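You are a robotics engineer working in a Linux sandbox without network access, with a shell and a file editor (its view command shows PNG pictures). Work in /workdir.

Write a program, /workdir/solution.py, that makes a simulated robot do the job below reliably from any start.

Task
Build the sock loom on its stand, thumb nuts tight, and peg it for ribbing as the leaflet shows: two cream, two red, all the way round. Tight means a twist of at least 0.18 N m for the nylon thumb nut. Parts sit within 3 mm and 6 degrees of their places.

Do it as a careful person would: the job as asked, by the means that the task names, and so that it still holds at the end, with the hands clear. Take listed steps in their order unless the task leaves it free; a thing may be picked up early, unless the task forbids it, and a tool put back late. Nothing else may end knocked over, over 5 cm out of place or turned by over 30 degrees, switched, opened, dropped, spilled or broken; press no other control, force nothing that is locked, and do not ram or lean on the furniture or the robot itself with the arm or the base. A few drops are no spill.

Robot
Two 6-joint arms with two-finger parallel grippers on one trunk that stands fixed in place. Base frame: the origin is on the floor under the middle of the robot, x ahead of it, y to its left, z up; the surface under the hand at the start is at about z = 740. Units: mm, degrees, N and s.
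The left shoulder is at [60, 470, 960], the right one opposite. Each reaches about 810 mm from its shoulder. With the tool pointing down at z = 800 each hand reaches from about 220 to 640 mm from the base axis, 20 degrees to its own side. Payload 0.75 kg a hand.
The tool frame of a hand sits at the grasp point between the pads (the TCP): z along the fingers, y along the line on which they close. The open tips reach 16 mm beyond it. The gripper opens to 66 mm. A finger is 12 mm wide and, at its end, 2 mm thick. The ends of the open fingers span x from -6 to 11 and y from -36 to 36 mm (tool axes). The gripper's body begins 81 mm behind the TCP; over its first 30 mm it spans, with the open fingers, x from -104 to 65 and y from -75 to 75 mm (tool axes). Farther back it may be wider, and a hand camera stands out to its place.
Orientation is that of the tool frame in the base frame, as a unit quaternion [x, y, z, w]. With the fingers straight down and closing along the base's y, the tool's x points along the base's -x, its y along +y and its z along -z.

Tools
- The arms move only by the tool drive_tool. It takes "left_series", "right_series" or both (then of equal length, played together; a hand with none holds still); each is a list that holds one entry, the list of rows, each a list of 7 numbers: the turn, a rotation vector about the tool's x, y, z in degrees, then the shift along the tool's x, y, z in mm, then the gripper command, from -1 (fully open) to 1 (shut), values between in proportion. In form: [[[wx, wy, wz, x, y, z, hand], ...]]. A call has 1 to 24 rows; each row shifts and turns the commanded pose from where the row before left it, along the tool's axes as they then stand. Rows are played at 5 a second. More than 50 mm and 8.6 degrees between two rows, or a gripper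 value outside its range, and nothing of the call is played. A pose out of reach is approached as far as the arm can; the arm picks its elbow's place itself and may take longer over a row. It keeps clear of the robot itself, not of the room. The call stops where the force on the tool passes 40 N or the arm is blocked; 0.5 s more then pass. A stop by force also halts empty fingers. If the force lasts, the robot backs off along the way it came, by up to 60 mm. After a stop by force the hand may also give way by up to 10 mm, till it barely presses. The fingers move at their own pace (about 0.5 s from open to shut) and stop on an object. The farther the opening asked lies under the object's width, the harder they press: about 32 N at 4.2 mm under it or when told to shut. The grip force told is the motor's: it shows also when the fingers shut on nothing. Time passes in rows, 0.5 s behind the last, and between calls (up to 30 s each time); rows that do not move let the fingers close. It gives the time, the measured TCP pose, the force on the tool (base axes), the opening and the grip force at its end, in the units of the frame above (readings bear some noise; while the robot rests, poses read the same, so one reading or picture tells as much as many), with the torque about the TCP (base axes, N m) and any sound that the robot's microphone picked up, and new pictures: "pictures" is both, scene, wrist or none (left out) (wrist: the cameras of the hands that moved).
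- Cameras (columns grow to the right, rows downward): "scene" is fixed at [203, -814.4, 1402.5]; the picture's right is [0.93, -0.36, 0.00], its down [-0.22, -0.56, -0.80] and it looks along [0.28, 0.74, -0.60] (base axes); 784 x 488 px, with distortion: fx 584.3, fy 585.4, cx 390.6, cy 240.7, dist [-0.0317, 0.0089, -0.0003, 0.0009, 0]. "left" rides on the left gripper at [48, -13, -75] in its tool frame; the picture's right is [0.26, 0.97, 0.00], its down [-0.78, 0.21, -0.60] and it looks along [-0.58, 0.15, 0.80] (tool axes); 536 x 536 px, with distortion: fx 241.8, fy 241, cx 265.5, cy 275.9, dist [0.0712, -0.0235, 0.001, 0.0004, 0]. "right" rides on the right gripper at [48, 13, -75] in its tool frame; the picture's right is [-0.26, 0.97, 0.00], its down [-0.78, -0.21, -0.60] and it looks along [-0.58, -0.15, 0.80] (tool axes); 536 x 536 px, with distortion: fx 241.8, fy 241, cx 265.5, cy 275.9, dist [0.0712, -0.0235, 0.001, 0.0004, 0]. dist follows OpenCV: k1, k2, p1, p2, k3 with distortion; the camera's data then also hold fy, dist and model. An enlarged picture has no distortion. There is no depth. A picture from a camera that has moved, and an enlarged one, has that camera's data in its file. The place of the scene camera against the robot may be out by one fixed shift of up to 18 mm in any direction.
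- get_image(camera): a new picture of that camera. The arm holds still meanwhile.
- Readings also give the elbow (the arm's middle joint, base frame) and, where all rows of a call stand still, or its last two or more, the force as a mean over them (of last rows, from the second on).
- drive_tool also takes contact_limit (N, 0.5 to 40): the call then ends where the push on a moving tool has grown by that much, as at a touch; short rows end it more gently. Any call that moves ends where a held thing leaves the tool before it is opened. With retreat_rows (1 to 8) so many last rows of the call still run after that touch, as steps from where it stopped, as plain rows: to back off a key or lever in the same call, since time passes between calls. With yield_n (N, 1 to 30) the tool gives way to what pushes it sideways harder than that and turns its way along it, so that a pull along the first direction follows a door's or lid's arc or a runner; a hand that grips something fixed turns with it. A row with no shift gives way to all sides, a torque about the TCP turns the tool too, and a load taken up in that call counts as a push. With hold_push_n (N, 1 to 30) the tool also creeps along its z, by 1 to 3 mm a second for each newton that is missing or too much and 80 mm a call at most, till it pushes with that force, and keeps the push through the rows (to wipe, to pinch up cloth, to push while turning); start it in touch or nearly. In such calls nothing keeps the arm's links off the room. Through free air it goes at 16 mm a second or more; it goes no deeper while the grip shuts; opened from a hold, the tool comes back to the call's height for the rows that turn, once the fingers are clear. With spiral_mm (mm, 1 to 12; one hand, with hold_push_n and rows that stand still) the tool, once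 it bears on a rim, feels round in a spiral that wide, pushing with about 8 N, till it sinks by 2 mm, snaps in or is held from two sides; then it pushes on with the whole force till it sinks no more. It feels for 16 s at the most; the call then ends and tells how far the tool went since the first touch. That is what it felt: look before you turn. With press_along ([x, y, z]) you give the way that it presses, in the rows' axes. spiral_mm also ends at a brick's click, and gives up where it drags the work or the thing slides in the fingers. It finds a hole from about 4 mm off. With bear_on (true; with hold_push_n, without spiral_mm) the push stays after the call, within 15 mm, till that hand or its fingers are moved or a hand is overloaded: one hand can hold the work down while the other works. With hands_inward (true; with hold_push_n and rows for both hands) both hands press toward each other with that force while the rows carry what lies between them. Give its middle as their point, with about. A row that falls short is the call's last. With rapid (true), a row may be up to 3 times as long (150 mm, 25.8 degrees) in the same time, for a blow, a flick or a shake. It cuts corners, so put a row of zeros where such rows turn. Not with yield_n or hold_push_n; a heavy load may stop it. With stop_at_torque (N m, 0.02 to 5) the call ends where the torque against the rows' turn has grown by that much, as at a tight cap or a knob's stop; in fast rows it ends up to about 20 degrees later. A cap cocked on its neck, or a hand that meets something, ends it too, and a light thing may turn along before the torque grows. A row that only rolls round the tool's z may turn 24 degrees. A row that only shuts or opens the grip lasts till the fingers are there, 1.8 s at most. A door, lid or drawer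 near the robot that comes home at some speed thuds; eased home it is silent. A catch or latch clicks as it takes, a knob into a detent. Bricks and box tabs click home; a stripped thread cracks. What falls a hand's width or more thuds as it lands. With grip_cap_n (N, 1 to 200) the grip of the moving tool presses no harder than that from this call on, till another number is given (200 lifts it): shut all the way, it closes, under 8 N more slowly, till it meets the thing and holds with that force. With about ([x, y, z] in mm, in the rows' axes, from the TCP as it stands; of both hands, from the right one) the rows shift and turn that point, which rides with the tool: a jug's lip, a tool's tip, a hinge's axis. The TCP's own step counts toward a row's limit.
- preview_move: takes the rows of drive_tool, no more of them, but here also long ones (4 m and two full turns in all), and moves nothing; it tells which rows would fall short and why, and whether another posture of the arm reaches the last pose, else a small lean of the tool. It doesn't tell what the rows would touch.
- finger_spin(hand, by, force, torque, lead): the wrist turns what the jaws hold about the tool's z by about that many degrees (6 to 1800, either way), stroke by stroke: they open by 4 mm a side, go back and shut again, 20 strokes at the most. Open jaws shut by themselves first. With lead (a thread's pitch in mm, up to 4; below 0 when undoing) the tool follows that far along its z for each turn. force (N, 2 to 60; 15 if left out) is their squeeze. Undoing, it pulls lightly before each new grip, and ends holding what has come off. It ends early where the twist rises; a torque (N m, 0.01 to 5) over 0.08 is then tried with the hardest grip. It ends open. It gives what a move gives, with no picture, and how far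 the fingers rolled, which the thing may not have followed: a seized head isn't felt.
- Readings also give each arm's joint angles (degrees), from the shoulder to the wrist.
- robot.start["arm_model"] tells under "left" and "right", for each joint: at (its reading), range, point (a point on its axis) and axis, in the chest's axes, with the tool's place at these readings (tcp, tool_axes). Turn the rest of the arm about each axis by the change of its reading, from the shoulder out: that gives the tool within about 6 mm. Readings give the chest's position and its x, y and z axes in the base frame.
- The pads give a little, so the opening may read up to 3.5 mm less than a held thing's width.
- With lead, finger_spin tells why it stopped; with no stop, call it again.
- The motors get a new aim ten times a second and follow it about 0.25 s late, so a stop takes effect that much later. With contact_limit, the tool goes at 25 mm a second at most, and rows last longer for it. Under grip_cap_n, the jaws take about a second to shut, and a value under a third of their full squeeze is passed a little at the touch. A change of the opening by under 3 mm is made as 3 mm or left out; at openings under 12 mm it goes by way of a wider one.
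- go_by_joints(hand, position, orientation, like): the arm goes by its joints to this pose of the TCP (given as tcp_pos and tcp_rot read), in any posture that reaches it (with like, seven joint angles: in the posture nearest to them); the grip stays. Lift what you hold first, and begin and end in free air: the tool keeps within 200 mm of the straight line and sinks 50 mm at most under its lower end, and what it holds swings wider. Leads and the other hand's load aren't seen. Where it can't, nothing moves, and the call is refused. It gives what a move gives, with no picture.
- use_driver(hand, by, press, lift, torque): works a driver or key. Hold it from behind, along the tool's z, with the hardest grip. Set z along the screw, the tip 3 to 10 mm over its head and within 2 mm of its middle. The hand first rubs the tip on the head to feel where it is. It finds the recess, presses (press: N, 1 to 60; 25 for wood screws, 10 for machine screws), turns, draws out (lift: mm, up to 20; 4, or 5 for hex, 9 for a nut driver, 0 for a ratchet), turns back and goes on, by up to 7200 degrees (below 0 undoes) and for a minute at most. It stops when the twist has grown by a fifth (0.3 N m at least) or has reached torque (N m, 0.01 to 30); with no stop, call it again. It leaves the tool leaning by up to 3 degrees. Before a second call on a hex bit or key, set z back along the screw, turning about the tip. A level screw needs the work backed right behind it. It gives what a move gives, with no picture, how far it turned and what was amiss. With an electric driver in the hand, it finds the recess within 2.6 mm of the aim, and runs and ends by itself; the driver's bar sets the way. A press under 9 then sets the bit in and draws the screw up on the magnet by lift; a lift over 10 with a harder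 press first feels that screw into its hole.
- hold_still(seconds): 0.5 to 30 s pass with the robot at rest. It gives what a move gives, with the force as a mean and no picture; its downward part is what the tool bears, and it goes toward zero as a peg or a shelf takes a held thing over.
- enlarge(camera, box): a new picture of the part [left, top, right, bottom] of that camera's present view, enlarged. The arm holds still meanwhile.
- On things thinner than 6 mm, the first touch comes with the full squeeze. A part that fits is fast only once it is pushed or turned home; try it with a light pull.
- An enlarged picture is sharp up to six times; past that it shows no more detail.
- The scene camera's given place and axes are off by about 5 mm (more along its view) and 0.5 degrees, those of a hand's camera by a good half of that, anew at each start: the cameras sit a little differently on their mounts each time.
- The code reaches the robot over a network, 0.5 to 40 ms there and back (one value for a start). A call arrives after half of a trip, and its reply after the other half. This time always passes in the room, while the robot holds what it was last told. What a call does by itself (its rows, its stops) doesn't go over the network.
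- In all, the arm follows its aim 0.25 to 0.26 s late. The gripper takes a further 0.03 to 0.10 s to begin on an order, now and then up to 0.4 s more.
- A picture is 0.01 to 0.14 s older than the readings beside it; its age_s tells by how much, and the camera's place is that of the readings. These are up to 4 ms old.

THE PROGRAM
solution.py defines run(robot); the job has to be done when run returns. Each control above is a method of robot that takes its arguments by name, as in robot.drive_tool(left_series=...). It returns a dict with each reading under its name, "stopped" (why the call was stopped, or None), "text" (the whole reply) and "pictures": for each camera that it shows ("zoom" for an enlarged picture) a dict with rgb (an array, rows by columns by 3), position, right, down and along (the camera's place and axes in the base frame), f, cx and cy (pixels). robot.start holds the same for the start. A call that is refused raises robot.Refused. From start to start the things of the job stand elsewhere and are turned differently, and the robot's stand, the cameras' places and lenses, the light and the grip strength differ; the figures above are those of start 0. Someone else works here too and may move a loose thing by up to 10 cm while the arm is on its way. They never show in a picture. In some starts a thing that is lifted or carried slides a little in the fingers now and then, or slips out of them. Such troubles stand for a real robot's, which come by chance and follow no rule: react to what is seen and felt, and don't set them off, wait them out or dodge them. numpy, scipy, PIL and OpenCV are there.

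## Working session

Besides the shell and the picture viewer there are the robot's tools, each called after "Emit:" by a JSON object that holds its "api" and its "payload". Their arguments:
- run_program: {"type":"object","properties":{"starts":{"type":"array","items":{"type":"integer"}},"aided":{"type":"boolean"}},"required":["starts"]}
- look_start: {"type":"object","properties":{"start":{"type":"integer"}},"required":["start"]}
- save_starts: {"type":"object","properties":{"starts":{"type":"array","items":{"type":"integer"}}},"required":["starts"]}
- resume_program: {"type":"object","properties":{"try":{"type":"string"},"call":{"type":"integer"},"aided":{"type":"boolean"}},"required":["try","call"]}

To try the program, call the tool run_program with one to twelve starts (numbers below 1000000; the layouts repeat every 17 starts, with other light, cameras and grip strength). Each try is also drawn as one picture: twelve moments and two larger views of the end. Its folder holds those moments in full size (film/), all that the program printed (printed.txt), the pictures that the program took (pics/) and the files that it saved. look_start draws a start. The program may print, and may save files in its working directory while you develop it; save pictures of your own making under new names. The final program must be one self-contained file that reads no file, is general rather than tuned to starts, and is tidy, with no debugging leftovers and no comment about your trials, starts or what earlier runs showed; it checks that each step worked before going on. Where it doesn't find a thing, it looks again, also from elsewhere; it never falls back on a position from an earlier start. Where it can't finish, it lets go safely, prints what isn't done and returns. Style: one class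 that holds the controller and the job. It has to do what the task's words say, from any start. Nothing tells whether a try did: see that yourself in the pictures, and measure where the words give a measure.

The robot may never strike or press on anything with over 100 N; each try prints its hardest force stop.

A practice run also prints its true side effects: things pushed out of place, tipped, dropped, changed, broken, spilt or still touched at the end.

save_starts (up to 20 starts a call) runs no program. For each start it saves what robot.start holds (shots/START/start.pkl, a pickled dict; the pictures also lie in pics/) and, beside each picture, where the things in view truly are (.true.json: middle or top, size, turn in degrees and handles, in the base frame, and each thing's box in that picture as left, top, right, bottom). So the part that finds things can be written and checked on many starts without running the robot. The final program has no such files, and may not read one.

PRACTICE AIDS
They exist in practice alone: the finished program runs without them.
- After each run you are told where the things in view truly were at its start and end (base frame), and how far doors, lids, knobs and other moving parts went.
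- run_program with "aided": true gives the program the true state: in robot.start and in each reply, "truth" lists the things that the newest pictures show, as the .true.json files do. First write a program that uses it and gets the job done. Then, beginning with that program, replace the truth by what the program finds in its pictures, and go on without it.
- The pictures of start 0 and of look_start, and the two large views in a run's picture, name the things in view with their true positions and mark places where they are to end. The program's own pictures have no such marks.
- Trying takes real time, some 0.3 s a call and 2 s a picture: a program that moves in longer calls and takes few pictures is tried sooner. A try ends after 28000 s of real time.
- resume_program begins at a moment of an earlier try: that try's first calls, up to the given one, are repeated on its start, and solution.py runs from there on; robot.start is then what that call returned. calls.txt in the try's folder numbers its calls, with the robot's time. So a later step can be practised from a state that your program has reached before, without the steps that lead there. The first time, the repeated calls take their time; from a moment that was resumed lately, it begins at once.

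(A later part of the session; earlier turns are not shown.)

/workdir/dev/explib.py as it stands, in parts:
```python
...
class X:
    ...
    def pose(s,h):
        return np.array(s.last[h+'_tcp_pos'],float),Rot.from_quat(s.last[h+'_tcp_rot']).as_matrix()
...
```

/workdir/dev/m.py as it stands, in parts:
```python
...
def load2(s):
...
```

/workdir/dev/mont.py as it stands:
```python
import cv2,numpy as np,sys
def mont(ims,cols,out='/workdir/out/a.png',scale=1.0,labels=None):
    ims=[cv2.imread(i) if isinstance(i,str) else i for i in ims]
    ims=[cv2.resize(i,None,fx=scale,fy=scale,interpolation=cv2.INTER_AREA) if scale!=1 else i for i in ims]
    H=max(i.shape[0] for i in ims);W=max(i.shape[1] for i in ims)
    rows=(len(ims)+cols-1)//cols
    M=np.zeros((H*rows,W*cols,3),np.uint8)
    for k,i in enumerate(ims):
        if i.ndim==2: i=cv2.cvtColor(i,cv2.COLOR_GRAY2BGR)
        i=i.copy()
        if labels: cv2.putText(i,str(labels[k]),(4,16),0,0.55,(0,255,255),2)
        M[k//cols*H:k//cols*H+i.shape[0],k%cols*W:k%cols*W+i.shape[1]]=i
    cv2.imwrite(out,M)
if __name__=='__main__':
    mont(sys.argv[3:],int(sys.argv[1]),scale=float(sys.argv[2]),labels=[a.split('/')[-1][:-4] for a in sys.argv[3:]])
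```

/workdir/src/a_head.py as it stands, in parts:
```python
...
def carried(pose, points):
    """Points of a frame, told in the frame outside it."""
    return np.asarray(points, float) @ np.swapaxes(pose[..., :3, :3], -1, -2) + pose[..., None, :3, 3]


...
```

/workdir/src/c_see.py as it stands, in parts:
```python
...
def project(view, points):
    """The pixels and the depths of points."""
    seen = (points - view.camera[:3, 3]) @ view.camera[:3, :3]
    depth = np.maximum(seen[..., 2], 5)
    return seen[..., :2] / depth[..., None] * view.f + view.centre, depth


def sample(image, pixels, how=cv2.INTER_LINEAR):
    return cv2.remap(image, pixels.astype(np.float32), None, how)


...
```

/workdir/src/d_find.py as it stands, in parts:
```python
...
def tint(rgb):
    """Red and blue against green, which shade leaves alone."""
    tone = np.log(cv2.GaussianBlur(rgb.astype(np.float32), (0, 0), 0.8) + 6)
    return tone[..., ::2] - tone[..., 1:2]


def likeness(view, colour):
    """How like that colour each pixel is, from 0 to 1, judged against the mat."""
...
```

View /workdir/out/a.png

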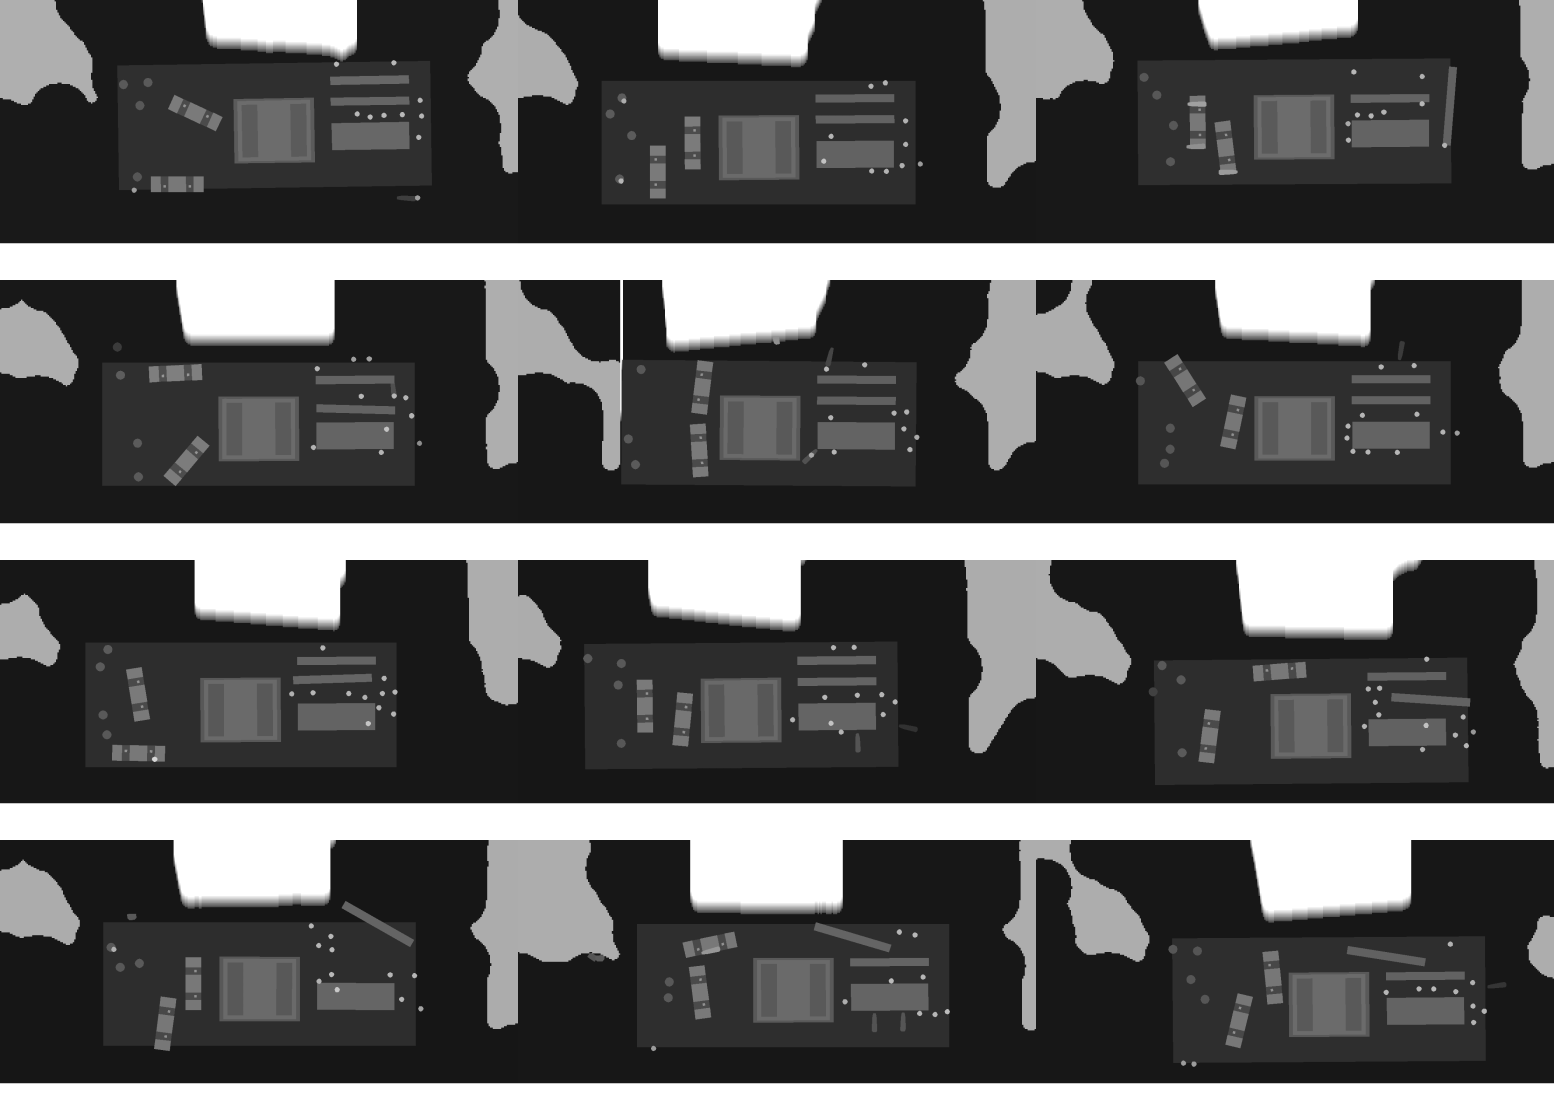

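```bash
cd /workdir; cat > dev/c9.py <<'E'
exec(open('/workdir/dev/m.py').read())
ims=[]
for s in (0,1,2,3,4,5,7,8,9,10,11,16):
    D=load2(s); V=D.V; x,y,z=D.stand.pose[:3,3]
    def med(P,h=None):
        o=[]
        for v in V:
            if h and v.hand!=h: continue
            px=project(v,np.array(P,float))[0]; k=sample(v.free,px[None],0)[0]>0
            if k.any(): o.append(np.c_[sample(tint(v.rgb)-v.mat_tint,px[None])[0],np.log(sample(v.tone,px[None])[0][:,1])][k])
        return np.median(np.vstack(o),0) if o else np.zeros(3)
    cream=np.array([med([(*t['xy'],t['centre'][2]+k) for k in (-4,4,12)]) for t in D.T if t['name'].startswith('knit') and not t['tilt']])
    print(s,'mt',V[0].mat_tint,V[-1].mat_tint,'matL',med([(x+k,y+435,z) for k in range(-100,100,9)]),'tabL',med([(x+k,y+480,z-9) for k in range(-150,0,9)]),'tabR',med([(x+k,y-520,z-9) for k in range(-150,100,9)]),'tray',med([(x+k,y+500,z+20) for k in range(110,250,9)]))
    print('    hold',med(carried(D.parts[1].pose,[(0,k,20) for k in range(-90,90,9)])),'cream',cream.min(0),cream.max(0))
    if s in (0,2,4,11):
        v=V[20]; ims.append(v.rgb[:,:,::-1]); ims.append(np.uint8(255*likeness(v,'cream')))
mont(ims,4,scale=.7)
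E
python3 dev/c9.py
```

```text
0 mt [-0.06 -0.41] [-0.12 -0.32] matL [-0.06 -0.05  4.51] tabL [ 0.39 -0.13  4.91] tabR [ 0.38 -0.19  5.11] tray [0.27 0.03 4.71]
    hold [ 0.42 -0.18  5.21] cream [ 0.15 -0.    5.07] [0.22 0.18 5.39]
1 mt [-0.22 -0.13] [-0.23 -0.12] matL [-0.04 -0.02  4.82] tabL [ 0.37 -0.12  5.3 ] tabR [ 0.38 -0.19  5.18] tray [ 0.27 -0.08  4.92]
    hold [ 0.42 -0.18  5.33] cream [ 0.23 -0.11  5.05] [0.32 0.01 5.58]
2 mt [-0.13 -0.26] [-0.11 -0.27] matL [-0.06 -0.07  4.61] tabL [ 0.38 -0.14  5.07] tabR [ 0.38 -0.17  5.08] tray [ 0.27 -0.03  4.79]
    hold [ 0.42 -0.19  5.12] cream [0.13 0.16 5.06] [0.17 0.2  5.22]
3 mt [-0.14 -0.18] [-0.07 -0.2 ] matL [-0.04 -0.05  4.62] tabL [ 0.36 -0.14  5.1 ] tabR [ 0.36 -0.19  5.14] tray [ 0.27 -0.07  4.81]
    hold [ 0.4  -0.19  5.29] cream [ 0.2  -0.09  4.93] [0.24 0.01 5.31]
4 mt [-0.15 -0.21] [-0.19 -0.17] matL [-0.05 -0.04  4.53] tabL [ 0.38 -0.12  5.06] tabR [ 0.4  -0.19  4.97] tray [ 0.29 -0.04  4.78]
    hold [ 0.44 -0.19  5.1 ] cream [ 0.23 -0.08  4.77] [0.3  0.04 5.29]
5 mt [-0.16 -0.23] [-0.15 -0.23] matL [-0.05 -0.02  4.7 ] tabL [ 0.38 -0.12  5.11] tabR [ 0.38 -0.19  5.13] tray [ 0.26 -0.01  4.94]
    hold [ 0.42 -0.18  5.2 ] cream [ 0.21 -0.02  5.01] [0.23 0.08 5.53]
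7 mt [-0.07 -0.19] [-0.06 -0.19] matL [-0.02 -0.03  4.87] tabL [ 0.33 -0.1   5.34] tabR [ 0.34 -0.18  5.3 ] tray [ 0.25 -0.07  5.02]
    hold [ 0.35 -0.12  5.34] cream [ 0.19 -0.06  5.02] [ 0.25 -0.    5.3 ]
8 mt [-0.14 -0.15] [-0.13 -0.15] matL [-0.03 -0.01  4.67] tabL [ 0.37 -0.12  5.13] tabR [ 0.37 -0.18  5.01] tray [ 0.27 -0.05  4.71]
    hold [ 0.45 -0.26  4.82] cream [0.19 0.02 4.87] [0.23 0.05 5.25]
9 mt [-0.12 -0.21] [-0.11 -0.21] matL [-0.05 -0.05  4.65] tabL [ 0.37 -0.17  4.98] tabR [ 0.37 -0.18  5.09] tray [ 0.26 -0.04  4.88]
    hold [ 0.41 -0.18  5.14] cream [ 0.19 -0.    4.86] [0.21 0.08 5.43]
10 mt [-0.17 -0.16] [-0.2  -0.13] matL [-0.07 -0.05  4.53] tabL [ 0.37 -0.14  5.01] tabR [ 0.38 -0.19  5.18] tray [ 0.27 -0.07  4.85]
    hold [ 0.42 -0.2   5.26] cream [ 0.18 -0.09  4.94] [0.3  0.03 5.59]
11 mt [-0.08 -0.33] [-0.1  -0.29] matL [-0.08  0.03  4.51] tabL [ 0.38 -0.14  4.81] tabR [ 0.38 -0.19  5.02] tray [0.23 0.06 4.84]
    hold [ 0.4  -0.15  5.14] cream [0.17 0.1  5.01] [0.23 0.16 5.43]
16 mt [-0.17 -0.28] [-0.16 -0.25] matL [-0.05 -0.01  4.73] tabL [ 0.38 -0.2   4.87] tabR [ 0.38 -0.18  5.09] tray [ 0.26 -0.03  4.92]
    hold [ 0.42 -0.17  5.16] cream [ 0.19 -0.05  4.91] [0.27 0.08 5.4 ]/workdir/dev/c9.py:10: RuntimeWarning: divide by zero encountered in log
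  if k.any(): o.append(np.c_[sample(tint(v.rgb)-v.mat_tint,px[None])[0],np.log(sample(v.tone,px[None])[0][:,1])][k])
```

View /workdir/out/a.png

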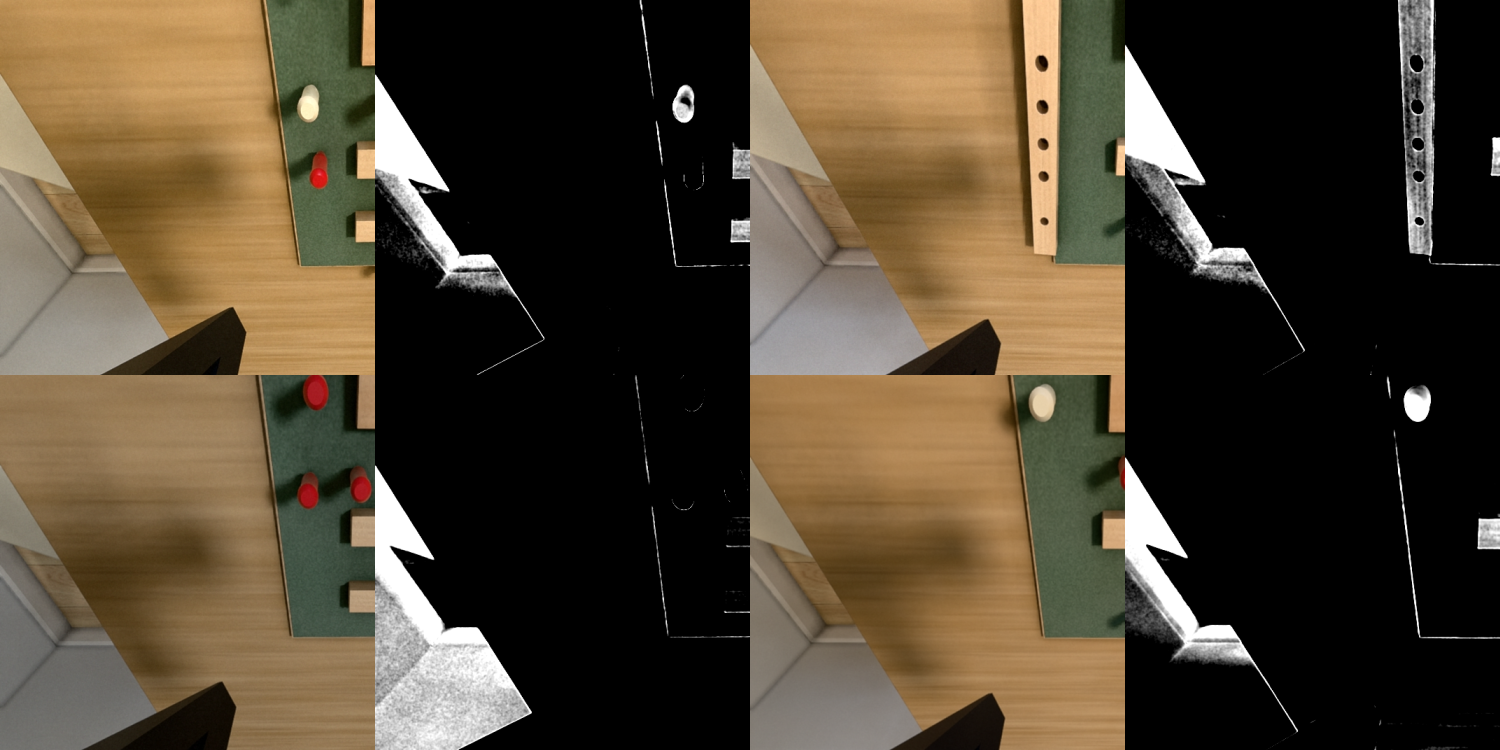

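```bash
cd /workdir; wc -l src/*.py dev/*.py; cat src/a_head.py src/b_shapes.py
```

```text
   132 src/a_head.py
   119 src/b_shapes.py
   160 src/c_see.py
   179 src/d_find.py
   169 src/k_class.py
    31 src/z_dev.py
    21 dev/a1.py
    14 dev/a10.py
    46 dev/a11.py
     8 dev/a12.py
    14 dev/a2.py
    14 dev/a3.py
    38 dev/a4.py
    23 dev/a5.py
    20 dev/a6.py
     4 dev/a7.py
    31 dev/a8.py
    13 dev/a9.py
    17 dev/b1.py
    10 dev/b10.py
    14 dev/b11.py
    25 dev/b12.py
    40 dev/b13.py
    15 dev/b14.py
    29 dev/b15.py
     3 dev/b2.py
    12 dev/b3.py
     8 dev/b4.py
    12 dev/b5.py
    12 dev/b6.py
    12 dev/b7.py
    10 dev/b8.py
    16 dev/b9.py
    16 dev/c1.py
    16 dev/c2.py
    21 dev/c3.py
    26 dev/c4.py
     8 dev/c5.py
    29 dev/c6.py
    13 dev/c7.py
    18 dev/c8.py
    17 dev/c9.py
    21 dev/e1.py
    39 dev/e2.py
    38 dev/e3.py
    24 dev/e4.py
    44 dev/explib.py
     3 dev/h.py
    49 dev/kin.py
    38 dev/m.py
    15 dev/mont.py
    12 dev/montage.py
     5 dev/st.py
     1 dev/state.py
    13 dev/truth.py
   191 dev/vis.py
     8 dev/x1.py
    15 dev/x2.py
    41 dev/xl.py
  1992 total
"""Builds the sock loom on its stand and pegs it for ribbing.

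Lengths are in mm and angles in degrees.  A pose is a 4 x 4 matrix in the base
frame.  A part's own frame sits under its middle, z up, y along its length.
"""
from types import SimpleNamespace

import cv2
import numpy as np
from scipy.optimize import least_squares
from scipy.spatial.transform import Rotation

# ---------------------------------------------------------------- poses


def turn(axis, angle):
    """The pose (or poses) turned about axis 0, 1 or 2."""
    a = np.radians(angle)
    i, j = (axis + 1) % 3, (axis + 2) % 3
    pose = np.zeros(np.shape(a) + (4, 4)) + np.eye(4)
    pose[..., i, i] = pose[..., j, j] = np.cos(a)
    pose[..., j, i], pose[..., i, j] = np.sin(a), -np.sin(a)
    return pose


def shift(x=0.0, y=0.0, z=0.0):
    """The pose (or poses) shifted by x, y and z."""
    step = np.stack(np.broadcast_arrays(x, y, z), -1)
    pose = np.zeros(step.shape[:-1] + (4, 4)) + np.eye(4)
    pose[..., :3, 3] = step
    return pose


def nudged(pose, change):
    """The pose shifted, and turned about its own origin, along the outer axes."""
    new = pose.copy()
    new[:3, :3] = Rotation.from_rotvec(change[3:], degrees=True).as_matrix() @ pose[:3, :3]
    new[:3, 3] += change[:3]
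    return new


def change_between(old, new):
    """The shift and the rotation vector that nudge one pose into the other."""
    spin = Rotation.from_matrix(new[..., :3, :3] @ np.swapaxes(old[..., :3, :3], -1, -2))
    return np.concatenate([new[..., :3, 3] - old[..., :3, 3], spin.as_rotvec(degrees=True)], -1)


def carried(pose, points):
    """Points of a frame, told in the frame outside it."""
    return np.asarray(points, float) @ np.swapaxes(pose[..., :3, :3], -1, -2) + pose[..., None, :3, 3]


def heading(pose):
    return np.degrees(np.arctan2(pose[1, 0], pose[0, 0]))


def lean(pose):
    return np.degrees(np.arccos(np.clip(pose[2, 2], -1, 1)))


inv = np.linalg.inv

# ---------------------------------------------------------------- the arms

SIDE = {"left": -1.0, "right": 1.0}
SHOULDER = {"left": np.array([60.0, 470.0, 960.0]), "right": np.array([60.0, -470.0, 960.0])}
UPPER_ARM, ELBOW_OFFSET, FOREARM, HAND = 300.0, 59.55, 300.0, 199.8
JOINT_RANGE = np.array([[-170, -100, 6, -170, -100, -170], [170, 68, 174, 170, 123, 170]])
DOWN = turn(1, 180)


def forward(hand, q):
    """The tool's pose and the elbow's place at the joint angles q."""
    q, side = np.moveaxis(q, -1, 0), SIDE[hand]
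    elbow = (shift(*SHOULDER[hand]) @ turn(2, side * q[0]) @ turn(1, q[1])
             @ shift(ELBOW_OFFSET, 0, UPPER_ARM))
    wrist = elbow @ turn(1, q[2] - 90) @ shift(FOREARM) @ turn(0, side * q[3]) @ turn(1, q[4])
    return wrist @ turn(0, side * q[5]) @ shift(HAND) @ turn(1, 90), elbow[..., :3, 3]


def backward(hand, pose):
    """The joint angles for a pose of the tool, NaN where it is out of reach."""
    side, upper = SIDE[hand], np.hypot(UPPER_ARM, ELBOW_OFFSET)
    x, y, z = np.moveaxis(pose[..., :3, 3] - HAND * pose[..., :3, 2] - SHOULDER[hand], -1, 0)
    span, rise = np.sqrt(x * x + y * y + z * z), np.degrees(np.arctan2(z, np.hypot(x, y)))
    with np.errstate(invalid="ignore"):
        above = np.degrees(np.arccos((upper ** 2 + span ** 2 - FOREARM ** 2) / (2 * upper * span)))
        below = np.degrees(np.arccos((FOREARM ** 2 + span ** 2 - upper ** 2) / (2 * FOREARM * span)))
    swing = np.degrees(np.arctan2(y, x))
    pitch = 90 - rise - above - np.degrees(np.arctan2(ELBOW_OFFSET, UPPER_ARM))
    m = turn(1, rise - below) @ turn(2, -swing) @ pose @ turn(1, -90)
    wrist = np.degrees([side * np.arctan2(m[..., 1, 0], -m[..., 2, 0]),
                        np.arccos(np.clip(m[..., 0, 0], -1, 1)),
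                        side * np.arctan2(m[..., 0, 1], m[..., 0, 2])])
    return np.stack([side * swing, pitch, below - rise - pitch + 90, *wrist], -1)


def jacobian(hand, q):
    """How the tool shifts and turns for a degree of each joint."""
    return change_between(forward(hand, q)[0], forward(hand, q + 0.01 * np.eye(6))[0]).T / 0.01


def read_pose(reply, hand):
    pose = shift(*reply[hand + "_tcp_pos"])
    pose[:3, :3] = Rotation.from_quat(reply[hand + "_tcp_rot"]).as_matrix()
    return pose


def read_joints(reply, hand):
    """The joint angles, sharpened by the readings of the tool and the elbow."""
    q = np.array(reply[hand + "_joint angles"], float)[[0, 1, 3, 4, 5, 6]]
    tool, elbow = forward(hand, q)
    weight = np.repeat([17, 28, 17, 33], [3, 3, 3, 6])
    slope = np.vstack([jacobian(hand, q), (forward(hand, q + 0.01 * np.eye(6))[1] - elbow).T / 0.01, np.eye(6)])
    miss = np.r_[change_between(tool, read_pose(reply, hand)), reply[hand + "_elbow"] - elbow, np.zeros(6)]
    return q + np.linalg.lstsq(slope * weight[:, None], miss * weight, rcond=None)[0]


def camera_pose(picture):
    u, _, vt = np.linalg.svd(np.array([picture["right"], picture["down"], picture["along"]], float).T)
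    pose = shift(*picture["position"])
    pose[:3, :3] = u @ vt
    return pose


def finger_corners(width):
    """The corners of the two fingers in the tool's frame."""
    levels = ((15.5, -1.2, 9.2, 2.2), (-16, -12.5, 15.5, 15.5), (-55, -30, 30, 23), (-80, -30, 15, 23))
    one = np.array([(x, width / 2 + u, z) for z, back, front, thick in levels
                    for x in (back, front) for u in (0, thick)])
    return one, one * [1, -1, 1]

# ---------------------------------------------------------------- the parts' shapes

TABLE, MAT = 740.0, 749.0


def line(a, b):
    """Points along an edge, each with the edge's direction."""
    a, b = np.array(a, float), np.array(b, float)
    length = np.linalg.norm(b - a)
    count = max(2, int(length / 2.5))
    return np.c_[a + np.outer((np.arange(count) + 0.5) / count, b - a), np.tile((b - a) / length, (count, 1))]


def ring(x, y, z, radius, count=20):
    a = np.arange(count) * 2 * np.pi / count
    return np.c_[x + radius * np.cos(a), y + radius * np.sin(a), z + 0 * a, -np.sin(a), np.cos(a), 0 * a]


def frame(x, y0, y1, z):
    """The four edges of a level rectangle."""
    corners = [(-x, y0, z), (x, y0, z), (x, y1, z), (-x, y1, z)]
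    return np.vstack([line(corners[i - 1], corners[i]) for i in range(4)])


def posts(x, y, z0, z1):
    """The four upright edges at plus and minus x and y."""
    return np.vstack([line((a, b, z0), (a, b, z1)) for a in (-x, x) for b in (-y, y)])


def block(x, y0, y1, z):
    return (-x, y0, 0), (x, y1, z)


def wooden(name, level, edges, boxes, holes=(), half_turn=True):
    """A part made of boxes; it is sought by its edges and holes at the given level."""
    solids = [np.stack(np.meshgrid(*np.transpose(box)), -1).reshape(-1, 3) for box in boxes]
    return SimpleNamespace(name=name, level=level, edges=np.vstack(edges + [ring(x, y, level, r) for x, y, r in holes]),
                           holes=np.array(holes, float), boxes=np.array(boxes, float), solids=solids, profile=None,
                           half_turn=half_turn)


def turned(name, profile, rims, boxes, lying):
    """A round part given by its (height, radius) profile, the rims that show on it, and its pose when it lies."""
    solid = np.vstack([ring(0, 0, z, radius, 12)[:, :3] for z, radius in profile])
    return SimpleNamespace(name=name, profile=np.array(profile, float), rims=rims, boxes=np.array(boxes, float),
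                           solids=[solid], lying=lying)


STAND = wooden(
    "stand", 18,
    [frame(91.7, -114.5, 114.5, 18), frame(91.7, -114.5, 114.5, 0.4), frame(85.6, -103.5, 103.5, 25),
     frame(75.6, 46.7, 92.9, 25), frame(75.6, -92.9, -46.7, 25)],
    [block(91.7, -114.5, 114.5, 18), block(85.6, -46.7, 46.7, 25), block(85.6, 92.9, 103.5, 25),
     block(85.6, -103.5, -92.9, 25), ((75.6, -103.5, 0), (85.6, 103.5, 25)), ((-85.6, -103.5, 0), (-75.6, 103.5, 25))])
BAR = wooden(
    "cross bar", 29,
    [frame(22, -75, -47.5, 29), frame(22, -24.5, 24.5, 29), frame(22, 47.5, 75, 29), frame(22, -75, 75, 0),
     frame(22, 24.5, 47.5, 10), frame(22, -47.5, -24.5, 10), posts(22, 75, 0, 29), posts(22, 47.5, 10, 29),
     posts(22, 24.5, 10, 29), ring(-6, 36, 39, 2.2, 8), ring(-6, -36, 39, 2.2, 8)],
    [block(22, -75, 75, 10), block(22, -75, -47.5, 29), block(22, -24.5, 24.5, 29), block(22, 47.5, 75, 29),
     ((-9, 33, 0), (-3, 39, 39)), ((-9, -39, 0), (-3, -33, 39))],
    [(12, 12, 4.15), (12, -12, 4.15)], half_turn=False)
RAIL = wooden(
    "rail", 20, [frame(11, -112, 112, 20), frame(11, -112, 112, 0), posts(11, 112, 0, 20)],
    [block(11, -112, 112, 20)], [(0, y, 4.15) for y in (-36, -12, 12, 36)] + [(0, y, 3.7) for y in (-76, 76)])
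HOLDER = wooden(
    "peg holder", 20, [frame(38, -110, 110, 20), frame(38, -110, 110, 0), posts(38, 110, 0, 20)],
    [block(38, -110, 110, 20)], [(x, y, 4.3) for x in (-19, 19) for y in range(-90, 91, 36)])
PEG = turned("peg", [(0, 2.9), (1.3, 4), (14, 4), (14, 6), (44, 6), (46, 7), (50, 7), (53, 4.5)], (),
             [((-6, -6, 0), (6, 6, 53))], shift(z=6.5) @ turn(1, 88.2) @ shift(z=-29))
NUT = turned("thumb nut", [(0, 7.5), (5, 7.5), (5, 12.6), (16, 12.5), (16, 3.7), (15.1, 3.25)], (0, 2, 3, 5),
             [((-11, -11, 0), (11, 11, 16))], shift(z=12.8) @ turn(1, 90) @ shift(z=-9))
TENON = 14.0


def make_part(shape, pose, colour=None):
    return SimpleNamespace(shape=shape, pose=pose, colour=colour)


def joined(parts):
    """Wooden parts as one shape in the frame of the first."""
    edges, boxes = [], []
    for part in parts:
        local = inv(parts[0].pose) @ part.pose
        edges.append(np.c_[carried(local, part.shape.edges[:, :3]), part.shape.edges[:, 3:] @ local[:3, :3].T])
        boxes += [np.sort(carried(local, box), axis=0) + [[0.4], [-0.4]] for box in part.shape.boxes]
    return wooden("loom", 18, edges, boxes)


def round_outline(shape, eye):
    """The edges that a round part shows to an eye in its own frame."""
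    profile, away, bearing = shape.profile, np.hypot(*eye[:2]), np.arctan2(eye[1], eye[0])
    edges = []
    for (z0, r0), (z1, r1) in zip(profile, profile[1:]):
        graze = (r0 + (r1 - r0) * (eye[2] - z0) / (z1 - z0)) / away if z1 - z0 > 2.5 else 1
        for angle in bearing + np.array([-1, 1]) * np.arccos(graze) if abs(graze) < 1 else ():
            out = np.array([np.cos(angle), np.sin(angle), 0])
            edges.append(line(out * r0 + [0, 0, z0], out * r1 + [0, 0, z1]))
    faces = np.diff(np.vstack([(0, 0), profile, (profile[-1, 0], 0)]), axis=0)
    for i, (z, radius) in enumerate(profile):
        rim = ring(0, 0, z, radius, 28)
        sight = eye - rim[:, :3]
        outward = (sight[:, :2] * rim[:, :2]).sum(1) / radius
        below, above = (outward * rise - sight[:, 2] * widening > 0 for rise, widening in faces[i:i + 2])
        edges.append(rim[below | above if i in shape.rims else below != above])
    edges = np.vstack(edges)
    sight = eye - edges[:, :3]
    sight /= np.linalg.norm(sight, axis=1, keepdims=True)
    ray = edges[:, None, :3] + sight[:, None] * np.arange(0.8, 50, 0.8)[:, None]
    body = np.interp(ray[..., 2], profile[:, 0] + 1e-6 * np.arange(len(profile)), profile[:, 1], left=0, right=0)
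    return edges[~(np.hypot(ray[..., 0], ray[..., 1]) < body - 0.15).any(1)]


def screened(points, eye, boxes, swell, nearest=0.0):
    """Which points the boxes hide from the eye; with nearest far below 0, boxes behind them count too."""
    sight = (eye - points)[:, None] + 1e-9
    a, b = (boxes[:, 0] - swell - points[:, None]) / sight, (boxes[:, 1] + swell - points[:, None]) / sight
    return (np.maximum(a, b).min(2) > np.maximum(np.minimum(a, b).max(2), nearest)).any(1)
```

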